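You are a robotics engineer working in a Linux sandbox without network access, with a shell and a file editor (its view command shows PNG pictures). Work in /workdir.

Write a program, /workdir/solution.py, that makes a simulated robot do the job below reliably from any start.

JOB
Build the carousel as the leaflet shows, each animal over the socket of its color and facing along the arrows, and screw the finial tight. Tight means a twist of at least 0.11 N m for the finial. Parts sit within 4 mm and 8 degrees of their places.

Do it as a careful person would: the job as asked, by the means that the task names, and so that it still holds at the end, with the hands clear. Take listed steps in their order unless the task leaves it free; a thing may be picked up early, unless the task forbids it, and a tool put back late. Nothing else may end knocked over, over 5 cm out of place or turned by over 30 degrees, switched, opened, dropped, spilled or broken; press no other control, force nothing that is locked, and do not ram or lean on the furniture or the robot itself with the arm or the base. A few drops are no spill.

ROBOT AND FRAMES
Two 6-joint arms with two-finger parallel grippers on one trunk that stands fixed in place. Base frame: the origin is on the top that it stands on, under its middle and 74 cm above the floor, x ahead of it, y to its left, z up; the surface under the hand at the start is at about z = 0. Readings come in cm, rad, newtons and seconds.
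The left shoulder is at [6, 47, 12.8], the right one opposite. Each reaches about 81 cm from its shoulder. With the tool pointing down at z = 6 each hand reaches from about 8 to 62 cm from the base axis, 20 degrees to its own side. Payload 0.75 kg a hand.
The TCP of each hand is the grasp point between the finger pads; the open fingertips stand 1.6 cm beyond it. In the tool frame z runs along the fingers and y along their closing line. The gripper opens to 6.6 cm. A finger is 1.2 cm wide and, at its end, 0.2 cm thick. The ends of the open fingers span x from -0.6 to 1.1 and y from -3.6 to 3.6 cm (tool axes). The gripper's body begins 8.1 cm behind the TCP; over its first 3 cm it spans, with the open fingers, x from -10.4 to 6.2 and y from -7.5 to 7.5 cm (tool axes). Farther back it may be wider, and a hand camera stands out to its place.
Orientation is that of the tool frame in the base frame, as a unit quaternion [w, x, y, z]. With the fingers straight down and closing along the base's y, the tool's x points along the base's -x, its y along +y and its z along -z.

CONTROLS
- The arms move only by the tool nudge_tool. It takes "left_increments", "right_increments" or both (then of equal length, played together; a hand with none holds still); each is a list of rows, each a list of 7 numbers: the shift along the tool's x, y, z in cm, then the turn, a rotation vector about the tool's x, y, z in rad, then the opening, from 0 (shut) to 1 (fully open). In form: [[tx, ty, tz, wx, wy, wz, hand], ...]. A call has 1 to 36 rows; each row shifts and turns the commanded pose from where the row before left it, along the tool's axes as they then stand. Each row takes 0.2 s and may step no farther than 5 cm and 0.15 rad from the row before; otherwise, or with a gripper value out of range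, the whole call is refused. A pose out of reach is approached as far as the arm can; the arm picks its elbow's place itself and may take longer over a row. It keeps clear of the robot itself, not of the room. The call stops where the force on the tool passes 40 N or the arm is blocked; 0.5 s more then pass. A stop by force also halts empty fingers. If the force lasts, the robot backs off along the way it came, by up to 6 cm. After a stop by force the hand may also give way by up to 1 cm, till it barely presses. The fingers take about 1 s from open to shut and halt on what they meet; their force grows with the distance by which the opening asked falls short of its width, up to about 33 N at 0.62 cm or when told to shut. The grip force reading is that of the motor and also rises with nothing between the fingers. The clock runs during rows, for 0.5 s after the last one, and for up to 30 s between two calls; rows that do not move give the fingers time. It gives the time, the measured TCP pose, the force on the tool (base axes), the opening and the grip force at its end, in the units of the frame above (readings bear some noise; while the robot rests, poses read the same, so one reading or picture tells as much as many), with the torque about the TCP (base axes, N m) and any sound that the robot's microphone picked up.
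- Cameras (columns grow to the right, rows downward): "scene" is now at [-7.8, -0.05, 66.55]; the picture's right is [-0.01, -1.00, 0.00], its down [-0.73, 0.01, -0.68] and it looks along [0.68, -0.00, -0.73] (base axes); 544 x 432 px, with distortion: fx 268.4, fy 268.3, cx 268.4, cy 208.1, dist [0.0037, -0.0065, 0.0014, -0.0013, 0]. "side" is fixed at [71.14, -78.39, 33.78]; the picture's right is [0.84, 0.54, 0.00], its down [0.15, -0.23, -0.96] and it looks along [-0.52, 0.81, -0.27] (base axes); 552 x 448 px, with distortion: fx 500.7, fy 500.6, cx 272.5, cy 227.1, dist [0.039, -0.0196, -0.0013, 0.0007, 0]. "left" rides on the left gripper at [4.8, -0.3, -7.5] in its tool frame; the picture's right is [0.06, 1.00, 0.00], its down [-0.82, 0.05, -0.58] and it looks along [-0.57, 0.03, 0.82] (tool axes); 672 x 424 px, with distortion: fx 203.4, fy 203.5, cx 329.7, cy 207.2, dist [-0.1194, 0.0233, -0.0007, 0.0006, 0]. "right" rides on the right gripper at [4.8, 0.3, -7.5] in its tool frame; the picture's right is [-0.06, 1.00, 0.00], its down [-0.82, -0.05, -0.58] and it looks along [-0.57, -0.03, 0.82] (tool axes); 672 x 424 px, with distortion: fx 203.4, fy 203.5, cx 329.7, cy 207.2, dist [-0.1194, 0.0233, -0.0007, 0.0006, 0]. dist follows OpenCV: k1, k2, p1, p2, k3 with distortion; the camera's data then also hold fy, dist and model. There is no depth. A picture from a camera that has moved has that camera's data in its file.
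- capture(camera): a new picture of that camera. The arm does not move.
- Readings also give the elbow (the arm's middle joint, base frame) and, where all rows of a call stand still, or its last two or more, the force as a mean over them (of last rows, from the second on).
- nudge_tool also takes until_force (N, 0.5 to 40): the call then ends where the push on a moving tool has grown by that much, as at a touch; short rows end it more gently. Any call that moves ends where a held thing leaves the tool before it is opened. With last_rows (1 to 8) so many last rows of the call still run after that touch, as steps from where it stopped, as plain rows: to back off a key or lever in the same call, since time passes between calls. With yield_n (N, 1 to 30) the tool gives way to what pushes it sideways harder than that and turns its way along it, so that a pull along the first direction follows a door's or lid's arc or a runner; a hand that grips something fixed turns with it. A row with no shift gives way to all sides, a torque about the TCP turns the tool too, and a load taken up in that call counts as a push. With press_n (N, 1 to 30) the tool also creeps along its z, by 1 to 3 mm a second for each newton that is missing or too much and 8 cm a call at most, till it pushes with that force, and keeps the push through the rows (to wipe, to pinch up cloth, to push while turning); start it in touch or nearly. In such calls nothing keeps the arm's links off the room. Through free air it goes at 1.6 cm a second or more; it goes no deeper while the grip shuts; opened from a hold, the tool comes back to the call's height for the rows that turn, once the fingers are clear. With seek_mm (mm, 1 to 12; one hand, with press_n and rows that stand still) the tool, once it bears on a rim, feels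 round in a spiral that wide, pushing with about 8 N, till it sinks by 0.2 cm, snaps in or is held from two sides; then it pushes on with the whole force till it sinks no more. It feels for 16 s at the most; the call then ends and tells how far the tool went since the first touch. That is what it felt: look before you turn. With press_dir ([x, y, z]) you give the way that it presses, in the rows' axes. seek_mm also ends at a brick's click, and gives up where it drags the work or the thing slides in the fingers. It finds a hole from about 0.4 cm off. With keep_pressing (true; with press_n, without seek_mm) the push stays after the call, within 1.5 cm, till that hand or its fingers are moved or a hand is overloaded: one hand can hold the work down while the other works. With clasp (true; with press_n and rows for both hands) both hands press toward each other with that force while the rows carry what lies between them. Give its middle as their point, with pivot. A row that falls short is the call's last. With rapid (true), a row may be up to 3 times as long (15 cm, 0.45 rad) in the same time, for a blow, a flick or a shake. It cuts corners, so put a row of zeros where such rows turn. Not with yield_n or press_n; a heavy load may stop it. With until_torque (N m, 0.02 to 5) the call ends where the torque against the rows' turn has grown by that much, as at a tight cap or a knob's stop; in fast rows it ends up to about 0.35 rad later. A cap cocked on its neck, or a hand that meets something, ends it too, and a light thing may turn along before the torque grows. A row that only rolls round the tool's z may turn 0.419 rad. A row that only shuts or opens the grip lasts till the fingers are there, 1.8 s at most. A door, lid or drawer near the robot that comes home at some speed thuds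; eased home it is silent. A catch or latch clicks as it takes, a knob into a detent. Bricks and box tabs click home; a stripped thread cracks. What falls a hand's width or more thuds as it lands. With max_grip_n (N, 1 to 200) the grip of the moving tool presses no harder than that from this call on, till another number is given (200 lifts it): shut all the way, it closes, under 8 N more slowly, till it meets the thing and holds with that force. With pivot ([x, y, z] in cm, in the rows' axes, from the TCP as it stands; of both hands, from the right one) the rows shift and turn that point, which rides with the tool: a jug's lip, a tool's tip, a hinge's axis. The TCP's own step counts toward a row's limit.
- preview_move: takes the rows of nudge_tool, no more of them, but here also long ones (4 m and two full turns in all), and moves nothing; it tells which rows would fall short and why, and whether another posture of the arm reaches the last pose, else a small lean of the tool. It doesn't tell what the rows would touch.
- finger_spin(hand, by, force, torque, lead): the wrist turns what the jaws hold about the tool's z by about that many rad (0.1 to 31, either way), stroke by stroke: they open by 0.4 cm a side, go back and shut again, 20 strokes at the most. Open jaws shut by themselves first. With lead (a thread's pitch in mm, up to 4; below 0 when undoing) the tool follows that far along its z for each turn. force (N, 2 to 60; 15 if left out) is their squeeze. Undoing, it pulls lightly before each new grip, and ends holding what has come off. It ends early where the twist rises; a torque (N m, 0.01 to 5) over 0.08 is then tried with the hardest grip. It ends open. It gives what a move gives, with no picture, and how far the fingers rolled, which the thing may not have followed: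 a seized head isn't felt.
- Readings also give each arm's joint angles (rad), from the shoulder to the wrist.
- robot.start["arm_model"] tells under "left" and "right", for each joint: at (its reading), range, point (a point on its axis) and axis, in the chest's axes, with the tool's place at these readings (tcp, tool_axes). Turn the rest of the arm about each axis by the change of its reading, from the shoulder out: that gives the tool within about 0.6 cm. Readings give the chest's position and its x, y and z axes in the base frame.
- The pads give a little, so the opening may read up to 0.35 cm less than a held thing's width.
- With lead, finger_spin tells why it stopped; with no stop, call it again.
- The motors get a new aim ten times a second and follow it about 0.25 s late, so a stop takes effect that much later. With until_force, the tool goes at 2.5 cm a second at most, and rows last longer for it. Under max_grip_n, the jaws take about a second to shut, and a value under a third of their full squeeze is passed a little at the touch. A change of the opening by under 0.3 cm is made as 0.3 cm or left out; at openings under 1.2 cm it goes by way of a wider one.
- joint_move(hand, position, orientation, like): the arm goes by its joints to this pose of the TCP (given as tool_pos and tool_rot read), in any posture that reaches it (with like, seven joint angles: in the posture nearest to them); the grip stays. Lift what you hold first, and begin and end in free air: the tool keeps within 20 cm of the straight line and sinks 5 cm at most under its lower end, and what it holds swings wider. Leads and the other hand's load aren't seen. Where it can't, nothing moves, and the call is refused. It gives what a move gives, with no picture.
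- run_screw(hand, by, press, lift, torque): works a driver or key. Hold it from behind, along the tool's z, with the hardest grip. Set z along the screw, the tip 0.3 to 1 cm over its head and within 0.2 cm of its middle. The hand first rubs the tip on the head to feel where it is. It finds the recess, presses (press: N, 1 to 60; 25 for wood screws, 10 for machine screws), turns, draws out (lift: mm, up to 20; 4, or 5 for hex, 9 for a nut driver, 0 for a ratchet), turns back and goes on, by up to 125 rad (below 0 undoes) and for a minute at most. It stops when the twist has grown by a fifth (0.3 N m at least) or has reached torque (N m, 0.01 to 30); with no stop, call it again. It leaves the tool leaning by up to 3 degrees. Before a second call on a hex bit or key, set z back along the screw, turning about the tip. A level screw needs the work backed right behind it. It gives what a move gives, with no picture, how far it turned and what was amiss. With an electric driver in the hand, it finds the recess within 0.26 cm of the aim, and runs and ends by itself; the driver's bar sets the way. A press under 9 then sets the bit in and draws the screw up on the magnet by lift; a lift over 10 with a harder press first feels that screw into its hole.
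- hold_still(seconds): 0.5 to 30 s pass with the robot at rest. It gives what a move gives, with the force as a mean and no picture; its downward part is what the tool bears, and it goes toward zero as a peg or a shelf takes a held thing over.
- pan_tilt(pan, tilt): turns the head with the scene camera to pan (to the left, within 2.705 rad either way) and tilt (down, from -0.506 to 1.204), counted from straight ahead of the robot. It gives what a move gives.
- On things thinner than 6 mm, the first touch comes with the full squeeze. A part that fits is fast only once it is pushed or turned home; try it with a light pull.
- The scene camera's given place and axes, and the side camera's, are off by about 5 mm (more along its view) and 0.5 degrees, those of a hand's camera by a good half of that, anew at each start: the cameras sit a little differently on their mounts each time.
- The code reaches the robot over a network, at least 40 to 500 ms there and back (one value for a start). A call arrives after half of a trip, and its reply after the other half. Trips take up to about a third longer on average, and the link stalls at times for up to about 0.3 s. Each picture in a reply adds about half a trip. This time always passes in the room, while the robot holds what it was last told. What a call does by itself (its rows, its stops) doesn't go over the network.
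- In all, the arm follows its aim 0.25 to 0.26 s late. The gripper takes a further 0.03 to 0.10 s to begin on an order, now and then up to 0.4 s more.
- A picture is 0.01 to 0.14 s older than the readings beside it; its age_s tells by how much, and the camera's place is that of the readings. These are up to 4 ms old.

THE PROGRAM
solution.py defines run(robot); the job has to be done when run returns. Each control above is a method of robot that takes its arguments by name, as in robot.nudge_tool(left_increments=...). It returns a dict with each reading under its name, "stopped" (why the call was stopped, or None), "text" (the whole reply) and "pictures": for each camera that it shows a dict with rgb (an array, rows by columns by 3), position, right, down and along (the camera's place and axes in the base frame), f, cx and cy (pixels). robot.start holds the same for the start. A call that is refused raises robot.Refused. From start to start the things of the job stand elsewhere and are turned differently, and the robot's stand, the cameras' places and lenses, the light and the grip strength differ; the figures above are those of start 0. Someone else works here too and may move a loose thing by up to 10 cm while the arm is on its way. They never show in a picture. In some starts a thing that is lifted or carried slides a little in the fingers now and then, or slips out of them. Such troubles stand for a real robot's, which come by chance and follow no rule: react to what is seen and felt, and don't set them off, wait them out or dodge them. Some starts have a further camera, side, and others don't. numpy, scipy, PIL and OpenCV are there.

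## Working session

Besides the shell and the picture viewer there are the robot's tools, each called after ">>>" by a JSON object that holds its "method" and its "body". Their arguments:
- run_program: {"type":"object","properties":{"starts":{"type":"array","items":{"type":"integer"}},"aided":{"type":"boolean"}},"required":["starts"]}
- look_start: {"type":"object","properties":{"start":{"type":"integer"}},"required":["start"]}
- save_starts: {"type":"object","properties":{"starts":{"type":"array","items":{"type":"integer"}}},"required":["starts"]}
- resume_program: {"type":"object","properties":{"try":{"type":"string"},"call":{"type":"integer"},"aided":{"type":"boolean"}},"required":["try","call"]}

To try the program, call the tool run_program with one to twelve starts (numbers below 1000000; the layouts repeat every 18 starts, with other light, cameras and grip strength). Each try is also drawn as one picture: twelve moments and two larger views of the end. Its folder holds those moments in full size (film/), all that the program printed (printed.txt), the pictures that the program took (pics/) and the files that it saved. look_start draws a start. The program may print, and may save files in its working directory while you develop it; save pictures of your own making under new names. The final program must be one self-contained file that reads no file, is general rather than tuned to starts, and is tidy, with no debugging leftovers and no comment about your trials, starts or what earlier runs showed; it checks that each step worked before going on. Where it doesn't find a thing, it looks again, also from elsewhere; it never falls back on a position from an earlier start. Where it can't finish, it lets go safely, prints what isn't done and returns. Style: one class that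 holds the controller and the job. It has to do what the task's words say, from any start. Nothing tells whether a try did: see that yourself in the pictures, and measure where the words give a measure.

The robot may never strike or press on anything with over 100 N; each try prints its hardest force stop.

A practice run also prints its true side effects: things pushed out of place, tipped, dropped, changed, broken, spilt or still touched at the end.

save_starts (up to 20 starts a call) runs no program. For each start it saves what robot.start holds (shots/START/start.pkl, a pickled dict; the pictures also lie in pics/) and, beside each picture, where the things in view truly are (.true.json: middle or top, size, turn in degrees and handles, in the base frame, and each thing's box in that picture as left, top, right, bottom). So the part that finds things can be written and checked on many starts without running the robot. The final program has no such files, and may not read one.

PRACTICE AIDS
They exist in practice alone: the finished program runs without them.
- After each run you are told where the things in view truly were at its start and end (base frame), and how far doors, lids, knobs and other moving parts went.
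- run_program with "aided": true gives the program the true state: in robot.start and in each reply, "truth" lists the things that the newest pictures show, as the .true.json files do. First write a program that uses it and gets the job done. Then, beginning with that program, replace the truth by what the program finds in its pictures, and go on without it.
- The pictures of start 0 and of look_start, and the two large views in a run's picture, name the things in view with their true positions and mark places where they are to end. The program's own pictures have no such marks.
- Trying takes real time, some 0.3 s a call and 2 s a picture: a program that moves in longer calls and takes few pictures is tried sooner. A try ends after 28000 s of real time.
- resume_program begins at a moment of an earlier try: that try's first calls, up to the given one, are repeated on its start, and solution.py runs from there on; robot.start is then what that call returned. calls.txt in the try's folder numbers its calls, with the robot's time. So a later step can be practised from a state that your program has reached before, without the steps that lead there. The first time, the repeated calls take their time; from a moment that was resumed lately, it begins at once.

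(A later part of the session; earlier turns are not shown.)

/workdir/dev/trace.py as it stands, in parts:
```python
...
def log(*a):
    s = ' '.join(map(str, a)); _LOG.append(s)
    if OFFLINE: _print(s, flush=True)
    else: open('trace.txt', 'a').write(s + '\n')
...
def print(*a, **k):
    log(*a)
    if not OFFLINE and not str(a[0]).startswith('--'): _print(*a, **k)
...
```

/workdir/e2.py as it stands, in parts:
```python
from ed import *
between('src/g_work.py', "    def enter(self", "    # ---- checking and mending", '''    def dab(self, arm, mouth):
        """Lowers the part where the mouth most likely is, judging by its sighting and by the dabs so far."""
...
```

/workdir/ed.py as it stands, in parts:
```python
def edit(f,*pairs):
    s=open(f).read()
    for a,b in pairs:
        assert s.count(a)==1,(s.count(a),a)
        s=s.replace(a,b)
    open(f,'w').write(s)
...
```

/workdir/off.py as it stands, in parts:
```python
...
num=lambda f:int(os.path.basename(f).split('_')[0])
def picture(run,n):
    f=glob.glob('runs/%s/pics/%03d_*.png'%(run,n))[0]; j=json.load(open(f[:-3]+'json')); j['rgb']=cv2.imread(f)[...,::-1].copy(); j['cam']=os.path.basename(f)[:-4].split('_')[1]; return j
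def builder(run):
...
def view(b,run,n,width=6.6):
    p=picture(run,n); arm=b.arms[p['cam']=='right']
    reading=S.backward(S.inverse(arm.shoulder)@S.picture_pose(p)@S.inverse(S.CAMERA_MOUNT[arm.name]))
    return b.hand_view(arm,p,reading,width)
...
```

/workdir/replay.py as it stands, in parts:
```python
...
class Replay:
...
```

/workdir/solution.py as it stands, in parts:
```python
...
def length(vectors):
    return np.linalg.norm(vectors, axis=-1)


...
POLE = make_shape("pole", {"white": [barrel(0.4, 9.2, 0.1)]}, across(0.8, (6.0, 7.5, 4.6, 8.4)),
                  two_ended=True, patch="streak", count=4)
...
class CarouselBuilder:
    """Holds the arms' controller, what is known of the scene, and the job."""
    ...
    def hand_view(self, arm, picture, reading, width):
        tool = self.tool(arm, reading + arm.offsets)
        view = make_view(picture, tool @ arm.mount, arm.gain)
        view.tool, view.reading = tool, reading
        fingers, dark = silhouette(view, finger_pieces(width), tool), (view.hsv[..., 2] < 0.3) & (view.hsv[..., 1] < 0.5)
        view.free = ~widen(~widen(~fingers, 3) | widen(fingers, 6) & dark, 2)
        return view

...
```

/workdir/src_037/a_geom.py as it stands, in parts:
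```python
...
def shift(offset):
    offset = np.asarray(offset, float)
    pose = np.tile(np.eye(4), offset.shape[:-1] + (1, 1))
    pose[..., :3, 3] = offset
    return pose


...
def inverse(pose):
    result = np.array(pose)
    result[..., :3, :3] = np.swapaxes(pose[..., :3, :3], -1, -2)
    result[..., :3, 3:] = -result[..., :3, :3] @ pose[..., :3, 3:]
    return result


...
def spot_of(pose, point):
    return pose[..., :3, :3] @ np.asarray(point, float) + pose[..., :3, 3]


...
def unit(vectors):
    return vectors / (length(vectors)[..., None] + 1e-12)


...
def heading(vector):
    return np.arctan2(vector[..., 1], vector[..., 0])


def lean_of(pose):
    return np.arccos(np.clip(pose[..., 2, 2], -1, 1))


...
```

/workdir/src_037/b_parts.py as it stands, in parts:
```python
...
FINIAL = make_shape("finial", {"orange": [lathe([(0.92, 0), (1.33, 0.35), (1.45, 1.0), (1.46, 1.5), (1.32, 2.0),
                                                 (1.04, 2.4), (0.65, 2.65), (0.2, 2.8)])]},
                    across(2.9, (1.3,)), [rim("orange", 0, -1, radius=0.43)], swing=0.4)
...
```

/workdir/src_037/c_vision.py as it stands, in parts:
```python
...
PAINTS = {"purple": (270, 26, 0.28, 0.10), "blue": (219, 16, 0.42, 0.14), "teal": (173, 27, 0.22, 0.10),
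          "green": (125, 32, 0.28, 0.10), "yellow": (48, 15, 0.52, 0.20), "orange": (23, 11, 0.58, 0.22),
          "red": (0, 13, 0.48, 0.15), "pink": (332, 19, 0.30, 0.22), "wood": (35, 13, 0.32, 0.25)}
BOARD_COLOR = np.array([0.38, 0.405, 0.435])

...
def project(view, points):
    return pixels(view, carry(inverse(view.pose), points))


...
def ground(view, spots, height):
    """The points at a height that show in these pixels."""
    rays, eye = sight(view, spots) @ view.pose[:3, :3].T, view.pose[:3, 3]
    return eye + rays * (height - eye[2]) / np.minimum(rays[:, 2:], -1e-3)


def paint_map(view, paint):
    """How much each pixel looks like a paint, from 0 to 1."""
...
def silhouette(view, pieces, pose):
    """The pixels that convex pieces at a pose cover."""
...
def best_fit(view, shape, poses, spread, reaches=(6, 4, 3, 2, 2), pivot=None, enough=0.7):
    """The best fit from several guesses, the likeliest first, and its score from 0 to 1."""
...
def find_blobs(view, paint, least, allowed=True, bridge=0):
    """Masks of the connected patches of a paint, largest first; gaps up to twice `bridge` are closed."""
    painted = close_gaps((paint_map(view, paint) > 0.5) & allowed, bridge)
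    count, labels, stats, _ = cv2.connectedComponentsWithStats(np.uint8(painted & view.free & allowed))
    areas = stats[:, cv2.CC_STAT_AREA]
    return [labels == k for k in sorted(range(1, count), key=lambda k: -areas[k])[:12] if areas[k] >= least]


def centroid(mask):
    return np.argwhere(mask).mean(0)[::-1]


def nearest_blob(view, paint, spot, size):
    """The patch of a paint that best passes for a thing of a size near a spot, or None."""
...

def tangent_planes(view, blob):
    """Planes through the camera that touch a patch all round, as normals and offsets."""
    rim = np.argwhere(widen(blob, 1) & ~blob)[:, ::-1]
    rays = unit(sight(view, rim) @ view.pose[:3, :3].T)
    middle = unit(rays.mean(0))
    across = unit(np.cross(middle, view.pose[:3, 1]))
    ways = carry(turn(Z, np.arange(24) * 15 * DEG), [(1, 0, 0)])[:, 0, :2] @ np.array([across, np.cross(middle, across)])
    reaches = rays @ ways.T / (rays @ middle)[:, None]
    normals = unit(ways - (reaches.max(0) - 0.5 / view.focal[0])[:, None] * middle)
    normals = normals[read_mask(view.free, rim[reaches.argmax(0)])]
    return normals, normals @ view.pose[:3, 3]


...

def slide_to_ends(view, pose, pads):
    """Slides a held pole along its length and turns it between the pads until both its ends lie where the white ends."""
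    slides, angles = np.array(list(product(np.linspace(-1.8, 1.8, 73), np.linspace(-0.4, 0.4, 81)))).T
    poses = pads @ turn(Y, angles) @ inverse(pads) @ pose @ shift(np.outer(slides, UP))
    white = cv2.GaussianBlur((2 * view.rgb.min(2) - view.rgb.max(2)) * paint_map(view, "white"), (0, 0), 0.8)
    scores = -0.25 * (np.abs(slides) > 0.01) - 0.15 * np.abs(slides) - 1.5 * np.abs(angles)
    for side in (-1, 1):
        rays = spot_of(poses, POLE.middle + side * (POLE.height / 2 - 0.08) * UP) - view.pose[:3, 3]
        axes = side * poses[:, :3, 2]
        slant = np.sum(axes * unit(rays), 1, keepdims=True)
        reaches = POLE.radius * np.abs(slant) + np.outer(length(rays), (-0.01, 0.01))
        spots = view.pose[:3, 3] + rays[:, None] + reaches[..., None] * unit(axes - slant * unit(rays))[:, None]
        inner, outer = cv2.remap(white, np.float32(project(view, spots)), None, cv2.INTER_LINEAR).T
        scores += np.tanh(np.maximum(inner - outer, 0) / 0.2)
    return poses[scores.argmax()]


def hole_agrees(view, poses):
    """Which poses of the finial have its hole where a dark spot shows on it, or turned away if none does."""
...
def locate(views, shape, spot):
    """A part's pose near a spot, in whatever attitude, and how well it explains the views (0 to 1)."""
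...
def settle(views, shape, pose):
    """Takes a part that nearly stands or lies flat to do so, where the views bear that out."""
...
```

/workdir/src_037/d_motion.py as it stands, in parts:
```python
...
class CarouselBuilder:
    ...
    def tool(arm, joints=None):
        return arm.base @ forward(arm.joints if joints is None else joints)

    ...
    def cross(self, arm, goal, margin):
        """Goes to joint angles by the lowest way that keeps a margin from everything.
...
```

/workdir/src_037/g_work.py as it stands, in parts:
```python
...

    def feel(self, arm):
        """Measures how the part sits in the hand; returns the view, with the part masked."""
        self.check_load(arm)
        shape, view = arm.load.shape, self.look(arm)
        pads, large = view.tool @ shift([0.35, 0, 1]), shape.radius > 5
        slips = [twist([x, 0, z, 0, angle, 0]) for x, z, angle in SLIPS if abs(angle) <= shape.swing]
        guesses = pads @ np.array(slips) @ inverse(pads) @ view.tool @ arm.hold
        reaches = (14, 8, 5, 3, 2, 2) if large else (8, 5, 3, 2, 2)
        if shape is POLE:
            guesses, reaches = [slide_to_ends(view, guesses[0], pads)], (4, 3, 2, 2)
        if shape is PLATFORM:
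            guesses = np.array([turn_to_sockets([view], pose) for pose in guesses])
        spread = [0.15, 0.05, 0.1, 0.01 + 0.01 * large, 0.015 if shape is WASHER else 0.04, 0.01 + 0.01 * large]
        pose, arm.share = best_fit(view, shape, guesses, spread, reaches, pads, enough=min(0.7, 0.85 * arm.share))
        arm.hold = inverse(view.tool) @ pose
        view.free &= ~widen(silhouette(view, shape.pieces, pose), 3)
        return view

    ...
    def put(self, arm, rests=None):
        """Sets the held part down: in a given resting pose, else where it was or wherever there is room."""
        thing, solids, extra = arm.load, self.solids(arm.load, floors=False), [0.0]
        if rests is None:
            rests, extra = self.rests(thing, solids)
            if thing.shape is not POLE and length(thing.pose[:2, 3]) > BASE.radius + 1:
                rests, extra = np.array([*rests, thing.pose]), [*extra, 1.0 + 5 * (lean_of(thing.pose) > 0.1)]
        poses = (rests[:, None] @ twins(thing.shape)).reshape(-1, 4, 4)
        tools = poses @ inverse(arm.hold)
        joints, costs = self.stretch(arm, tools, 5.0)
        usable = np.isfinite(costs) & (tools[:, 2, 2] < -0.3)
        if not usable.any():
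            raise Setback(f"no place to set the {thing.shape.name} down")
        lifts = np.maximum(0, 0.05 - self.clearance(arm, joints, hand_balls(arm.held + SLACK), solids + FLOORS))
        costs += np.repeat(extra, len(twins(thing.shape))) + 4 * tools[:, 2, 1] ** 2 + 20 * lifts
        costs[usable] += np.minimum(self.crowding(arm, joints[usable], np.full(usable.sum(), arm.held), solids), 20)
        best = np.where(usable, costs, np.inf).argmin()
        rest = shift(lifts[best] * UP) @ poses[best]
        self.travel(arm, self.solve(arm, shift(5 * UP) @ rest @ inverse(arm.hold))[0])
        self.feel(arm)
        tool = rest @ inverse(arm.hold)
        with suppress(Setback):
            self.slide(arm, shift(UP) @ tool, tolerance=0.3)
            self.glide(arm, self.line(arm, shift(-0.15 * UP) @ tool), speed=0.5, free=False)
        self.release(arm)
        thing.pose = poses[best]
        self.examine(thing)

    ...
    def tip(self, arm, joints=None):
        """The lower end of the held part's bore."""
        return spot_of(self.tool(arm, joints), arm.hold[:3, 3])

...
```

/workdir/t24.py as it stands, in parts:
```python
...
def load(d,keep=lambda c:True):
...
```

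```bash
cd /workdir && python3 - <<'E'
from ed import edit
edit('src/c_vision.py',
('BOARD_COLOR = np','''# hue, half its range and least saturation of a paint that strong light has washed out
BLEACHED = {**{paint: (hue, span, vivid / 2) for paint, (hue, span, vivid, _) in PAINTS.items()},
            "yellow": (59, 9.5, 0.18), "orange": (27, 9.5, 0.34)}
BOARD_COLOR = np'''),
('def tangent_planes(','''def allow_glare(view, shape, spot):
    """Lets the washed-out faces of a small part near a spot count as painted."""
    middle, span, vivid = BLEACHED[shape.patch]
    hue, saturation, _ = np.moveaxis(view.hsv, 2, 0)
    pale = (np.abs((hue - middle + 180) % 360 - 180) < span) & (saturation > vivid) & (view.picture["rgb"].max(2) > 225)
    view.paints[shape.patch] = match = np.maximum(paint_map(view, shape.patch), pale)
    if shape is FINIAL and (blob := nearest_blob(view, shape.patch, spot, shape.height)) is not None:
        cv2.fillConvexPoly(match, cv2.convexHull(np.int32(np.argwhere(blob)[:, ::-1])), 1.0)
    return view


def tangent_planes('''))
E
python3 build.py; cat > t98.py <<'E'
from off import *
import sys,time
from types import SimpleNamespace as N
run=sys.argv[1]; b=builder(run); T=[]
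if '113' in run: shape,groups,spot=S.DUCK,[(666,668,670,672),(675,677,679,681),(683,685,687,689),(694,696,698,700)],S.spot_of(b.to_world,(12.5,-19.7,1.9))
else:
    shape,groups=S.FINIAL,[(1030,1032,1034,1036),(1041,1043,1045,1047),(1067,1069,1071,1073)]
    v=view(b,run,1032); bl=min(S.find_blobs(v,'orange',40),key=lambda x:np.linalg.norm(S.centroid(x)-(336,125))); spot=S.ground(v,[S.centroid(bl)],1.4)[0]
for g in groups:
    for glare in(0,1):
        V=[view(b,run,n) for n in g]
        if glare: V=[S.allow_glare(v,shape,spot) for v in V]
        pose,score=S.locate(V,shape,spot)
        if pose is None: print(g,glare,None); continue
        pose=S.settle(V,shape,pose); w=S.inverse(b.to_world)@pose
        print(g,glare,'score %.2f'%score,np.round(S.spot_of(w,shape.middle),2),'yaw %.0f lean %.0f'%(S.heading(w[:3,0])/S.DEG,S.lean_of(w)/S.DEG),'single',[round(float(S.best_fit(v,shape,[pose],[0.3,0.3,0.05,0.004,0.004,0.02],(8,5,3,2,2))[1]),2) for v in V],flush=True)
    for v in V:
        x,y=S.project(v,[spot])[0].astype(int); im=v.picture['rgb'][...,::-1].copy()
        for m,c in((S.paint_map(v,shape.patch)>.5,(255,0,0)),(S.silhouette(v,shape.pieces,pose),(0,160,0))): cv2.drawContours(im,cv2.findContours(np.uint8(m),cv2.RETR_LIST,1)[0],-1,c,1)
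        T.append(cv2.resize(cv2.getRectSubPix(im,(110,110),(float(x),float(y))),(200,200)))
cv2.imwrite('v/g%s.png'%run[-3:],np.vstack([np.hstack((T+[T[0]*0]*8)[i:i+8]) for i in range(0,len(T),8)]))
E
(python3 t98.py 038_start113 > o1.txt 2>&1 & python3 t98.py 038_start117 > o2.txt 2>&1; wait); cat o1.txt o2.txt; python3 -c "
import cv2,numpy as np
cv2.imwrite('v/a.png',np.vstack([cv2.imread('v/g113.png'),cv2.imread('v/g117.png')]))"
cat > t99.py <<'E'
from off import *
run='038_start250001'; b=builder(run); arm=b.arms[0]; T=[]
files=[num(f) for f in sorted(glob.glob('runs/%s/pics/*left.png'%run),key=num) if 342<num(f)<592]
print(files)
for n in files:
    v=view(b,run,n,0.8); print(n,np.round(v.tool[:3,3],2),np.round(v.tool[:3,2],2))
    im=v.picture['rgb'][150:400,270:400,::-1].copy(); t=cv2.resize(im,(156,300)); cv2.putText(t,str(n),(4,16),0,.55,(0,255,0),2); T.append(t)
cv2.imwrite('v/b.png',np.vstack([np.hstack((T+[T[0]*0]*10)[i:i+10]) for i in range(0,len(T),10)]))
E
python3 t99.py
```

```text
(666, 668, 670, 672) 0 score 0.41 [ 12.92 -19.04   1.81] yaw 60 lean 0 single [0.11, 0.2, 0.36, 0.38]
(666, 668, 670, 672) 1 score 0.78 [ 12.93 -19.07   1.83] yaw 60 lean 0 single [0.77, 0.62, 0.63, 0.74]
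(675, 677, 679, 681) 0 score 0.33 [ 12.96 -19.09   1.83] yaw 60 lean 0 single [0.35, 0.16, 0.04, 0.16]
(675, 677, 679, 681) 1 score 0.82 [ 12.95 -19.12   1.87] yaw 60 lean 0 single [0.7, 0.79, 0.76, 0.66]
(683, 685, 687, 689) 0 score 0.41 [ 12.94 -19.04   1.85] yaw 61 lean 0 single [0.17, 0.33, 0.3, 0.1]
(683, 685, 687, 689) 1 score 0.78 [ 12.94 -19.07   1.86] yaw 60 lean 0 single [0.75, 0.65, 0.76, 0.77]
(694, 696, 698, 700) 0 score 0.40 [ 13.   -19.07   1.83] yaw 60 lean 0 single [0.28, 0.09, 0.16, 0.37]
(694, 696, 698, 700) 1 score 0.79 [ 12.99 -19.1    1.84] yaw 60 lean 0 single [0.66, 0.81, 0.67, 0.7]
(1030, 1032, 1034, 1036) 0 score 0.45 [ 15.69 -24.99   1.2 ] yaw -106 lean 90 single [0.35, 0.3, 0.16, 0.15]
(1030, 1032, 1034, 1036) 1 score 0.63 [ 15.71 -25.08   1.17] yaw 111 lean 90 single [0.4, 0.49, 0.44, 0.46]
(1041, 1043, 1045, 1047) 0 score 0.45 [ 15.78 -25.07   1.21] yaw 157 lean 79 single [0.21, 0.43, 0.25, 0.12]
(1041, 1043, 1045, 1047) 1 score 0.73 [ 15.96 -25.07   1.45] yaw 3 lean 0 single [0.62, 0.67, 0.61, 0.8]
(1067, 1069, 1071, 1073) 0 score 0.47 [ 15.77 -25.05   1.24] yaw -96 lean 90 single [0.35, 0.27, 0.12, 0.25]
(1067, 1069, 1071, 1073) 1 score 0.75 [ 15.93 -25.06   1.44] yaw 1 lean 0 single [0.69, 0.54, 0.55, 0.72]
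[343, 348, 350, 352, 365, 369, 372, 405, 409, 412, 458, 464, 507, 514, 517, 520, 525, 527, 529, 553, 557, 560, 570, 574, 576, 584, 588, 590]
343 [11.78 35.77 12.87] [ 0.5  0.5 -0.7]
348 [11.59 35.64 12.52] [ 0.49  0.5  -0.72]
350 [-3.97 -9.42 13.1 ] [ 0.7   0.04 -0.72]
352 [-0.66 -5.88 13.41] [ 0.69  0.04 -0.72]
365 [-1.05 -6.2  10.94] [ 0.69  0.06 -0.72]
369 [-4.59 -9.16 13.82] [ 0.69  0.02 -0.73]
372 [-1.41 -6.01 13.49] [ 0.69 -0.02 -0.73]
405 [-1.43 -6.17 10.97] [ 0.68  0.01 -0.73]
409 [-2.52 -7.28 13.6 ] [ 0.7   0.03 -0.72]
412 [-2.13 -6.54 13.34] [ 0.59 -0.1  -0.8 ]
458 [-6.66 -7.66 13.18] [ 0.47 -0.1  -0.88]
464 [-2.14 -5.66 12.73] [ 0.49 -0.11 -0.87]
507 [ 6.56 22.81  7.9 ] [-0.41 -0.75 -0.53]
514 [ 9.32 27.09 11.21] [-0.26 -0.43 -0.86]
517 [ 2.41 17.63 11.3 ] [ 0.36  0.35 -0.87]
520 [ 8.38 26.46  7.94] [ 0.   -0.15 -0.99]
525 [ 8.27 26.07  7.92] [ 0.   -0.14 -0.99]
527 [-1.69 -6.36 15.19] [ 0.97 -0.18 -0.14]
529 [-2.17 -5.68 15.13] [ 0.97 -0.18 -0.13]
553 [-2.6  -5.97 12.63] [ 0.97 -0.2  -0.12]
557 [-1.38 -6.02 15.41] [ 0.97 -0.18 -0.13]
560 [-2.36 -5.5  15.53] [ 0.97 -0.2  -0.14]
570 [-2.54 -5.68 13.13] [ 0.97 -0.19 -0.16]
574 [-1.3  -5.84 15.71] [ 0.97 -0.2  -0.13]
576 [-3.04 -5.58 15.37] [ 0.95 -0.27 -0.14]
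584 [-2.89 -5.62 12.86] [ 0.95 -0.27 -0.15]
588 [-1.01 -5.75 15.98] [ 0.96 -0.26 -0.13]
590 [-18.44  10.19   7.14] [-0.18 -0.   -0.98]
```

View /workdir/v/a.png

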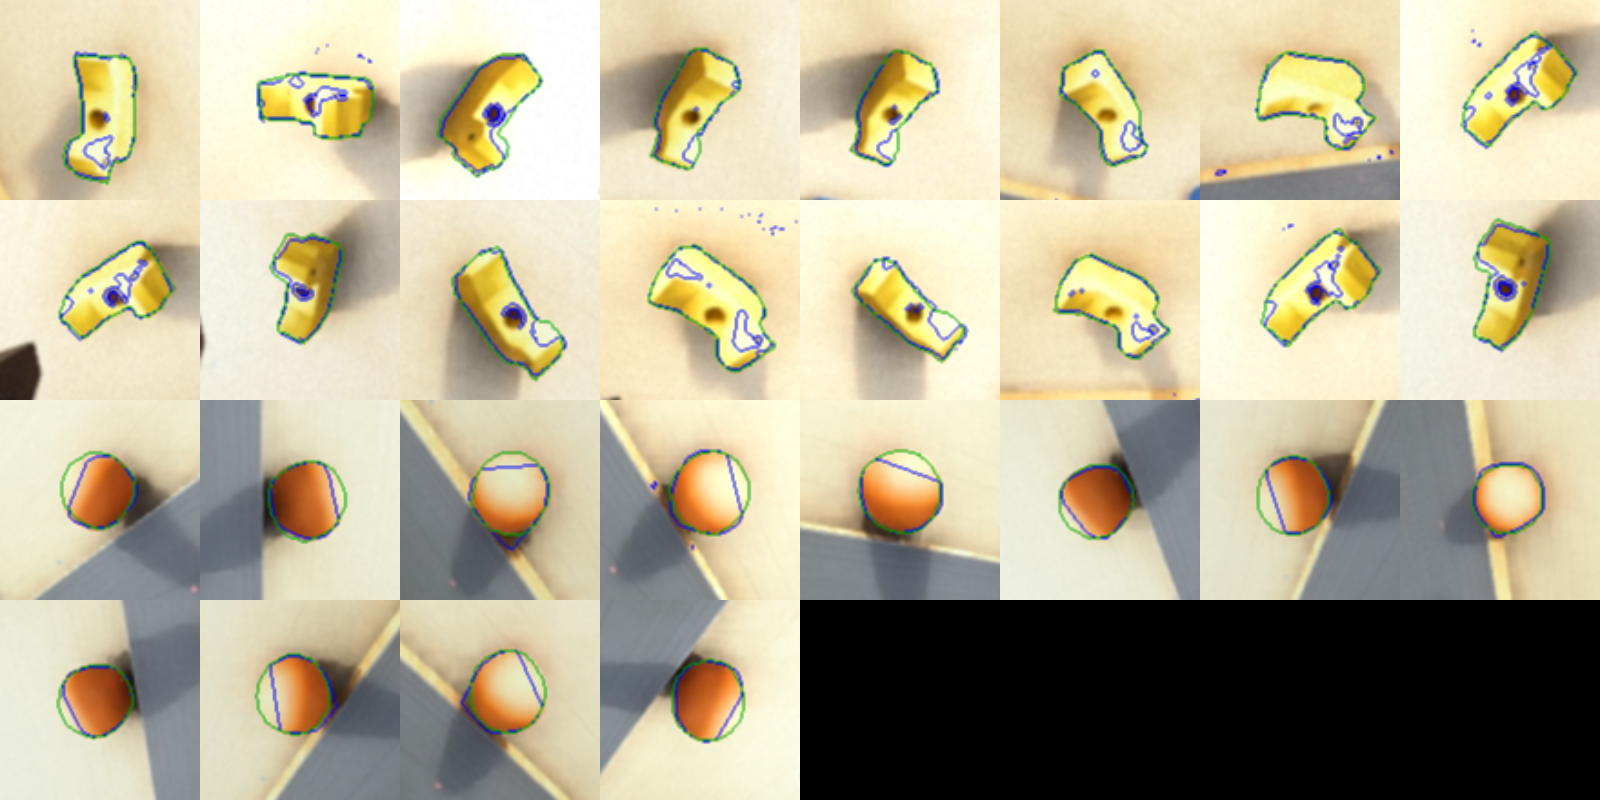

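View /workdir/v/b.png

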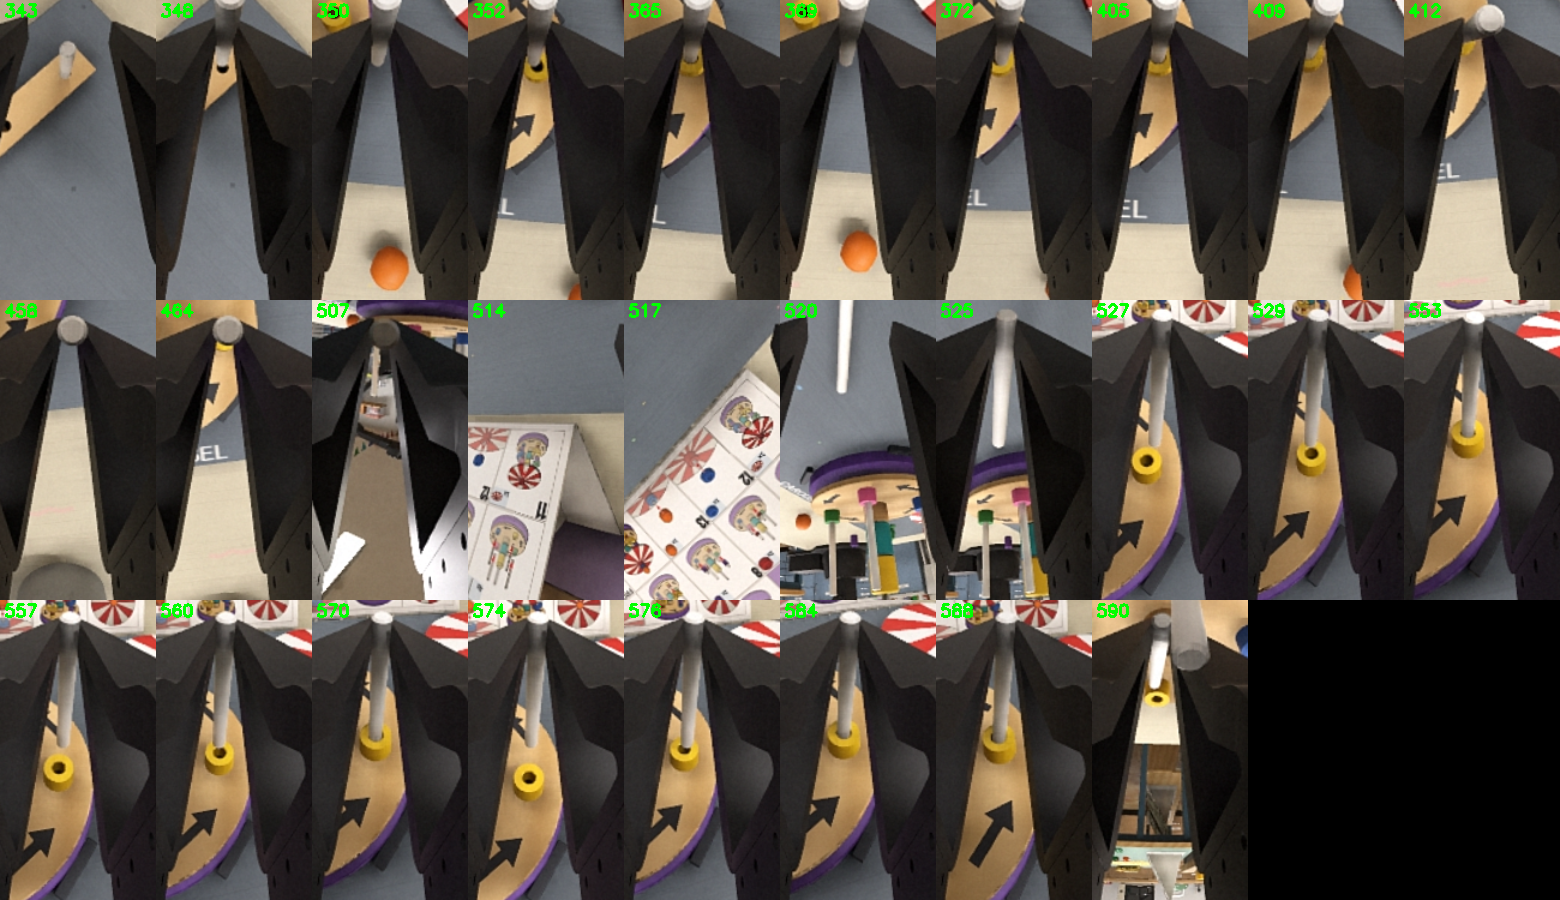

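```bash
cd /workdir && cat > t100.py <<'E'
# collect the pole entries of logged runs
import sys,os,importlib.util,io,contextlib,pickle,numpy as np
from replay import Replay
for d in sys.argv[1:]:
    if os.path.exists(d+'/entry.pkl') or not os.path.exists(d+'/log.pkl'): continue
    sp=importlib.util.spec_from_file_location('old',d+'/solution.py'); M=importlib.util.module_from_spec(sp); sp.loader.exec_module(M)
    out=[]; F=M.CarouselBuilder.feel; A=M.CarouselBuilder.advance
    def feel(b,arm):
        f=sys._getframe(1)
        while f and f.f_code.co_name!='enter': f=f.f_back
        hold,share=arm.hold.copy(),arm.share; v=F(b,arm)
        if f and arm.load.shape is M.POLE:
            x=b.robot.log[-1][2]
            out.append(dict(call=len(b.robot.log),picture=v.picture,reading=v.reading,arm={k:getattr(arm,k) for k in('name','offsets','base','mount','gain','width')},hold=hold,share=share,after=arm.hold.copy(),mouth=f.f_locals['mouth'],truth=x.get('truth'),world=b.to_world))
        return v
    def advance(b,shape,socket):
        if shape is M.SHORT_BEAD: raise KeyboardInterrupt
        return A(b,shape,socket)
    M.CarouselBuilder.feel=feel; M.CarouselBuilder.advance=advance; M.guard=lambda s:None
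    R=Replay(d); R.log=R.log[:800]; M.OFFLINE=True; M.CarouselBuilder.finish=lambda b:None
    with contextlib.redirect_stdout(io.StringIO()): M.run(R)
    pickle.dump(out,open(d+'/entry.pkl','wb')); print(d,len(out),flush=True)
E
L=(runs/036_start*); (timeout 170 python3 t100.py ${L[@]:0:6} > o1.txt 2>&1 & timeout 170 python3 t100.py ${L[@]:6:6} > o2.txt 2>&1; wait); cat o1.txt o2.txt
python3 - <<'E'
from ed import edit
edit('src/c_vision.py',
('''def slide_to_ends(view, pose, pads):
    """Slides a held pole along its length and turns it between the pads until both its ends lie where the white ends."""''',
'''def slide_to_ends(view, pose, pads, sides):
    """Slides a held pole and turns it between the pads until its ends (-1 lower, 1 upper) lie where the white ends."""'''),
('    for side in (-1, 1):\n        rays = spot_of(poses, POLE','    for side in sides:\n        rays = spot_of(poses, POLE'),
('''        cv2.fillConvexPoly(match, cv2.convexHull(np.int32(np.argwhere(blob)[:, ::-1])), 1.0)
''','''        hull = cv2.convexHull(np.int32(np.argwhere(blob)[:, ::-1]))  # its lit side may be as pale as the table
        centre, radius = cv2.minEnclosingCircle(hull)
        cv2.fillConvexPoly(match, hull, 1.0)
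        cv2.circle(match, np.rint(centre).astype(int).tolist(), int(0.92 * radius), 1.0, -1)
'''))
edit('src/g_work.py',
('''    def feel(self, arm):
        """Measures how the part sits in the hand; returns the view, with the part masked."""''',
'''    def feel(self, arm, entered=False):
        """Measures how the part sits in the hand; returns the view, with the part masked."""'''),
('''            guesses, reaches = [slide_to_ends(view, guesses[0], pads)], (4, 3, 2, 2)''',
'''            shown = (1,) if entered else (-1, 1)  # a socket hides the lower end
            guesses, reaches = [slide_to_ends(view, guesses[0], pads, shown)], (4, 3, 2, 2)'''),
('''                    self.feel(arm)
                    way, lean''','''                    self.feel(arm, entered=True)
                    way, lean'''))
E
python3 build.py; cat > t101.py <<'E'
import glob,pickle,numpy as np,sys,cv2
import solution as S
from types import SimpleNamespace as N
def judge(o,entered):
    b=S.CarouselBuilder.__new__(S.CarouselBuilder); arm=N(**o['arm'],hold=o['hold'].copy(),share=o['share'],load=N(shape=S.POLE)); b.check_load=lambda a:None
    arm.joints=o['reading']+arm.offsets; b.look=lambda a:b.hand_view(a,o['picture'],o['reading'],a.width)
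    b.feel(arm,entered); way=b.tip(arm)-o['mouth']; d=arm.hold[:3,3]-o['hold'][:3,3]
    ok=way[2]<-.7 and S.length(way[:2])<.7 and S.lean_of(b.tool(arm)@arm.hold)<12*S.DEG and S.length(d)<=.42
    return ok,'%s moved %.2f z %.2f'%('IN ' if ok else 'out',S.length(d),way[2])
if __name__=='__main__':
  n=0
  for f in sorted(glob.glob('runs/*/entry.pkl')):
    for o in pickle.load(open(f,'rb')):
        m=S.spot_of(S.inverse(o['world']),o['mouth']); P=[t for t in o['truth'] or [] if 'pole' in t['name']]
        key=next(k for k in P[0] if isinstance(P[0][k],list) and len(P[0][k])==3) if P else None
        t=min((t[key] for t in P),key=lambda p:np.hypot(p[0]-m[0],p[1]-m[1])) if P else None
        a,b=judge(o,False),judge(o,True); n+=1
        if not(a[0] and b[0]) or t is None or t[2]>10.1: print(f[5:-10],o['call'],'old',a[1],'| new',b[1],'| true z',t and t[2],t and np.round(np.array(t[:2])-m[:2],1),flush=True)
  print(n,'entries')
E
python3 t101.py; python3 t98.py 038_start117
```

```text
runs/036_start100 4
runs/036_start101 4
runs/036_start103 4
runs/036_start105 4
runs/036_start107 4
runs/036_start90 4
runs/036_start91 4
runs/036_start92 4
runs/036_start93 4
runs/036_start95 4
runs/036_start97 4
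runs/036_start99 4
48 entries
(1030, 1032, 1034, 1036) 0 score 0.45 [ 15.69 -24.99   1.2 ] yaw -106 lean 90 single [0.35, 0.3, 0.16, 0.15]
(1030, 1032, 1034, 1036) 1 score 0.65 [ 15.74 -24.95   1.19] yaw -168 lean 79 single [0.5, 0.55, 0.37, 0.58]
(1041, 1043, 1045, 1047) 0 score 0.45 [ 15.78 -25.07   1.21] yaw 157 lean 79 single [0.21, 0.43, 0.25, 0.12]
(1041, 1043, 1045, 1047) 1 score 0.78 [ 15.95 -25.06   1.45] yaw 2 lean 0 single [0.83, 0.66, 0.66, 0.79]
(1067, 1069, 1071, 1073) 0 score 0.47 [ 15.77 -25.05   1.24] yaw -96 lean 90 single [0.35, 0.27, 0.12, 0.25]
(1067, 1069, 1071, 1073) 1 score 0.80 [ 15.93 -25.07   1.44] yaw 2 lean 0 single [0.68, 0.65, 0.56, 0.8]
```

```bash
cd /workdir && cat > t102.py <<'E'
from off import *
from t101 import judge
from types import SimpleNamespace as N
run='038_start250001'; b=builder(run); arm=b.arms[0]; b.check_load=lambda a:None
for n0,n1 in((352,365),(372,405),(529,553),(560,570),(576,584)):
    v=view(b,run,n0,0.75); best=(0,None)
    pinch=S.spot_of(v.tool,(0.35,0,1.0)); y=v.tool[:3,1]; up=S.unit(S.UP-y*y[2]); R=np.eye(4); R[:3,:3]=np.c_[np.cross(y,up),y,up]
    for h in(6,7.5,8.4):
      for dz in(0,-.65):
        arm.load=N(shape=S.POLE); arm.share=1; arm.width=.75; arm.hold=S.inverse(v.tool)@S.shift(pinch+dz*v.tool[:3,2]-h*up)@R
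        b.look=lambda a:view(b,run,n0,.75); b.feel(arm); b.feel(arm)
        tip=S.spot_of(v.tool,arm.hold[:3,3]); sc=arm.share-.3*abs(tip[2]-7.3)
        if sc>best[0] or best[1] is None: best=(sc,arm.hold.copy(),arm.share,tip)
    w=view(b,run,n1,.75); tip=S.spot_of(w.tool,best[1][:3,3])
    o=dict(arm={k:getattr(arm,k) for k in('name','offsets','base','mount','gain','width')},hold=best[1],share=best[2],reading=w.reading,picture=w.picture,mouth=np.r_[tip[:2],6.0])
    print(n0,n1,'share %.2f'%best[2],'tip before',np.round(best[3],2),'after',np.round(tip,2),'lean %.1f'%(S.lean_of(w.tool@best[1])/S.DEG),judge(o,False)[1],'|',judge(o,True)[1])
run='038_start117'; b=builder(run)
for n in(1030,1032,1034,1036):
    v=view(b,run,n); p=S.shift(S.spot_of(b.to_world,(15.95,-25.06,0.05)))[None]; print(n,S.hole_agrees(v,p))
E
python3 t102.py
```

```text
352 365 share 0.83 tip before [ 0.35 -5.79  7.32] after [-0.04 -6.01  4.86] lean 2.2 out moved 0.65 z -0.66 | IN  moved 0.15 z -1.15
372 405 share 0.83 tip before [-0.39 -6.13  7.32] after [-0.44 -6.02  4.8 ] lean 2.6 out moved 0.74 z -0.60 | IN  moved 0.03 z -1.23
529 553 share 0.83 tip before [-1.07 -5.98  7.19] after [-1.39 -5.95  4.7 ] lean 3.1 out moved 0.65 z -1.17 | IN  moved 0.13 z -1.24
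560 570 share 0.78 tip before [-1.39 -5.89  7.43] after [-1.65 -5.93  5.01] lean 0.8 out moved 0.53 z -0.96 | IN  moved 0.10 z -1.00
576 584 share 0.81 tip before [-2.05 -5.95  7.25] after [-1.94 -5.79  4.74] lean 1.6 out moved 0.78 z -1.20 | IN  moved 0.03 z -1.26
1030 [ True]
1032 [False]
1034 [ True]
1036 [ True]
```

```bash
cd /workdir; grep -n "allow_glare\|BLEACHED" -r src; sed -n '/^BLEACHED/,/^def /p' src/c_vision.py | head -40; sed -n '/^def allow_glare/,/^def [a-z_]*(/p' src/c_vision.py; sed -n '/def examine/,/^    def /p' src/e_find.py
```

```text
src/c_vision.py:8:BLEACHED = {**{paint: (hue, span, vivid / 2) for paint, (hue, span, vivid, _) in PAINTS.items()},
src/c_vision.py:294:def allow_glare(view, shape, spot):
src/c_vision.py:296:    middle, span, vivid = BLEACHED[shape.patch]
BLEACHED = {**{paint: (hue, span, vivid / 2) for paint, (hue, span, vivid, _) in PAINTS.items()},
            "yellow": (59, 9.5, 0.18), "orange": (27, 9.5, 0.34)}
BOARD_COLOR = np.array([0.38, 0.405, 0.435])


def ramp(value):
def allow_glare(view, shape, spot):
    """Lets the washed-out faces of a small part near a spot count as painted."""
    middle, span, vivid = BLEACHED[shape.patch]
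    hue, saturation, _ = np.moveaxis(view.hsv, 2, 0)
    pale = (np.abs((hue - middle + 180) % 360 - 180) < span) & (saturation > vivid) & (view.picture["rgb"].max(2) > 225)
    view.paints[shape.patch] = match = np.maximum(paint_map(view, shape.patch), pale)
    if shape is FINIAL and (blob := nearest_blob(view, shape.patch, spot, shape.height)) is not None:
        hull = cv2.convexHull(np.int32(np.argwhere(blob)[:, ::-1]))  # its lit side may be as pale as the table
        centre, radius = cv2.minEnclosingCircle(hull)
        cv2.fillConvexPoly(match, hull, 1.0)
        cv2.circle(match, np.rint(centre).astype(int).tolist(), int(0.92 * radius), 1.0, -1)
    return view


def tangent_planes(view, blob):
    def examine(self, thing):
        """Looks at a thing closely to tell what it is and how it lies; forgets it if it is not there."""
        spot, shapes = spot_of(thing.pose, thing.shape.middle), [thing.shape]
        if not thing.sure and thing.shape.radius < 5:
            shapes += [s for s in SMALL_PARTS if s.patch == thing.shape.patch and s is not thing.shape and self.wanted(s)]
        views, score = [], 0.0
        for view in self.views_of(thing, 4):
            views.append(self.mask(view, thing))
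            if len(views) > 1:
                shape, (pose, score) = max(((s, locate(views, s, spot)) for s in shapes), key=lambda option: option[1][1])
                if score > 0.75 or pose is None and len(views) > 2:
                    break
        if score < 0.55:
            self.forget(thing)
            return False
        thing.shape, thing.pose, thing.sure = shape, settle(views, shape, pose), True
        return True

    def find(self, station):
```

```bash
cd /workdir; sed -n '/def grasp/,/^    def /p' src/g_work.py; cat t98.py; wc -l src/*
```

```text
    def grasp(self, thing, move):
        """Checks from just above that a part is still where it was, and grips it."""
        arm, shape = move.arm, thing.shape
        self.shunned.append(move.pose @ inverse(move.hold))
        self.travel(arm, self.solve(arm, shift(5 * UP) @ self.shunned[-1])[0], opening=min(WIDEST, move.width + 2 * SLACK))
        view = self.mask(self.look(arm), thing)
        pose, share = best_fit(view, shape, shift(2.2 * NEARBY) @ move.pose, [0.3, 0.3, 0.05, 0.004, 0.004, 0.02], (8, 5, 3, 2, 2))
        if share < 0.35:
            thing.sure = False
            raise Setback(f"the {shape.name} is no longer where it was")
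        tool = pose @ inverse(move.hold)
        way = UP - tool[:3, 1] * tool[2, 1]  # upward, yet midway between the fingers
        height = np.clip(carry(pose, shape.corners)[:, 2].max() + 0.4 - spot_of(tool, FINGER[-1, 0] * UP)[2], 2, 4.5)
        arm.opening = min(WIDEST, move.width + SLACK)
        self.slide(arm, shift(height * way / way[2]) @ tool, speed=2, tolerance=0.2)
        self.slide(arm, tool, tolerance=0.13)
        self.grip(arm, 0)
        if abs(arm.width - move.width) > 0.65 or arm.width < EMPTY:
            self.grip(arm, max(move.width, arm.width) + SLACK)
            thing.sure = False
            raise Setback(f"the fingers have missed the {shape.name}")
        miss = untwist(inverse(self.tool(arm)) @ tool)
        arm.load, arm.hold, arm.held = thing, twist(miss * [1, 0, 1, 0, 1, 0]) @ move.hold, move.width
        arm.share, arm.tries, arm.dabs = 1.0, 0, []

    def pick(self, thing, move):
from off import *
import sys,time
from types import SimpleNamespace as N
run=sys.argv[1]; b=builder(run); T=[]
if '113' in run: shape,groups,spot=S.DUCK,[(666,668,670,672),(675,677,679,681),(683,685,687,689),(694,696,698,700)],S.spot_of(b.to_world,(12.5,-19.7,1.9))
else:
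    shape,groups=S.FINIAL,[(1030,1032,1034,1036),(1041,1043,1045,1047),(1067,1069,1071,1073)]
    v=view(b,run,1032); bl=min(S.find_blobs(v,'orange',40),key=lambda x:np.linalg.norm(S.centroid(x)-(336,125))); spot=S.ground(v,[S.centroid(bl)],1.4)[0]
for g in groups:
    for glare in(0,1):
        V=[view(b,run,n) for n in g]
        if glare: V=[S.allow_glare(v,shape,spot) for v in V]
        pose,score=S.locate(V,shape,spot)
        if pose is None: print(g,glare,None); continue
        pose=S.settle(V,shape,pose); w=S.inverse(b.to_world)@pose
        print(g,glare,'score %.2f'%score,np.round(S.spot_of(w,shape.middle),2),'yaw %.0f lean %.0f'%(S.heading(w[:3,0])/S.DEG,S.lean_of(w)/S.DEG),'single',[round(float(S.best_fit(v,shape,[pose],[0.3,0.3,0.05,0.004,0.004,0.02],(8,5,3,2,2))[1]),2) for v in V],flush=True)
    for v in V:
        x,y=S.project(v,[spot])[0].astype(int); im=v.picture['rgb'][...,::-1].copy()
        for m,c in((S.paint_map(v,shape.patch)>.5,(255,0,0)),(S.silhouette(v,shape.pieces,pose),(0,160,0))): cv2.drawContours(im,cv2.findContours(np.uint8(m),cv2.RETR_LIST,1)[0],-1,c,1)
        T.append(cv2.resize(cv2.getRectSubPix(im,(110,110),(float(x),float(y))),(200,200)))
cv2.imwrite('v/g%s.png'%run[-3:],np.vstack([np.hstack((T+[T[0]*0]*8)[i:i+8]) for i in range(0,len(T),8)]))
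   133 src/a_geom.py
   240 src/b_parts.py
   439 src/c_vision.py
   369 src/d_motion.py
   209 src/e_find.py
   142 src/f_plan.py
   433 src/g_work.py
     8 src/z_run.py
  1973 total
```

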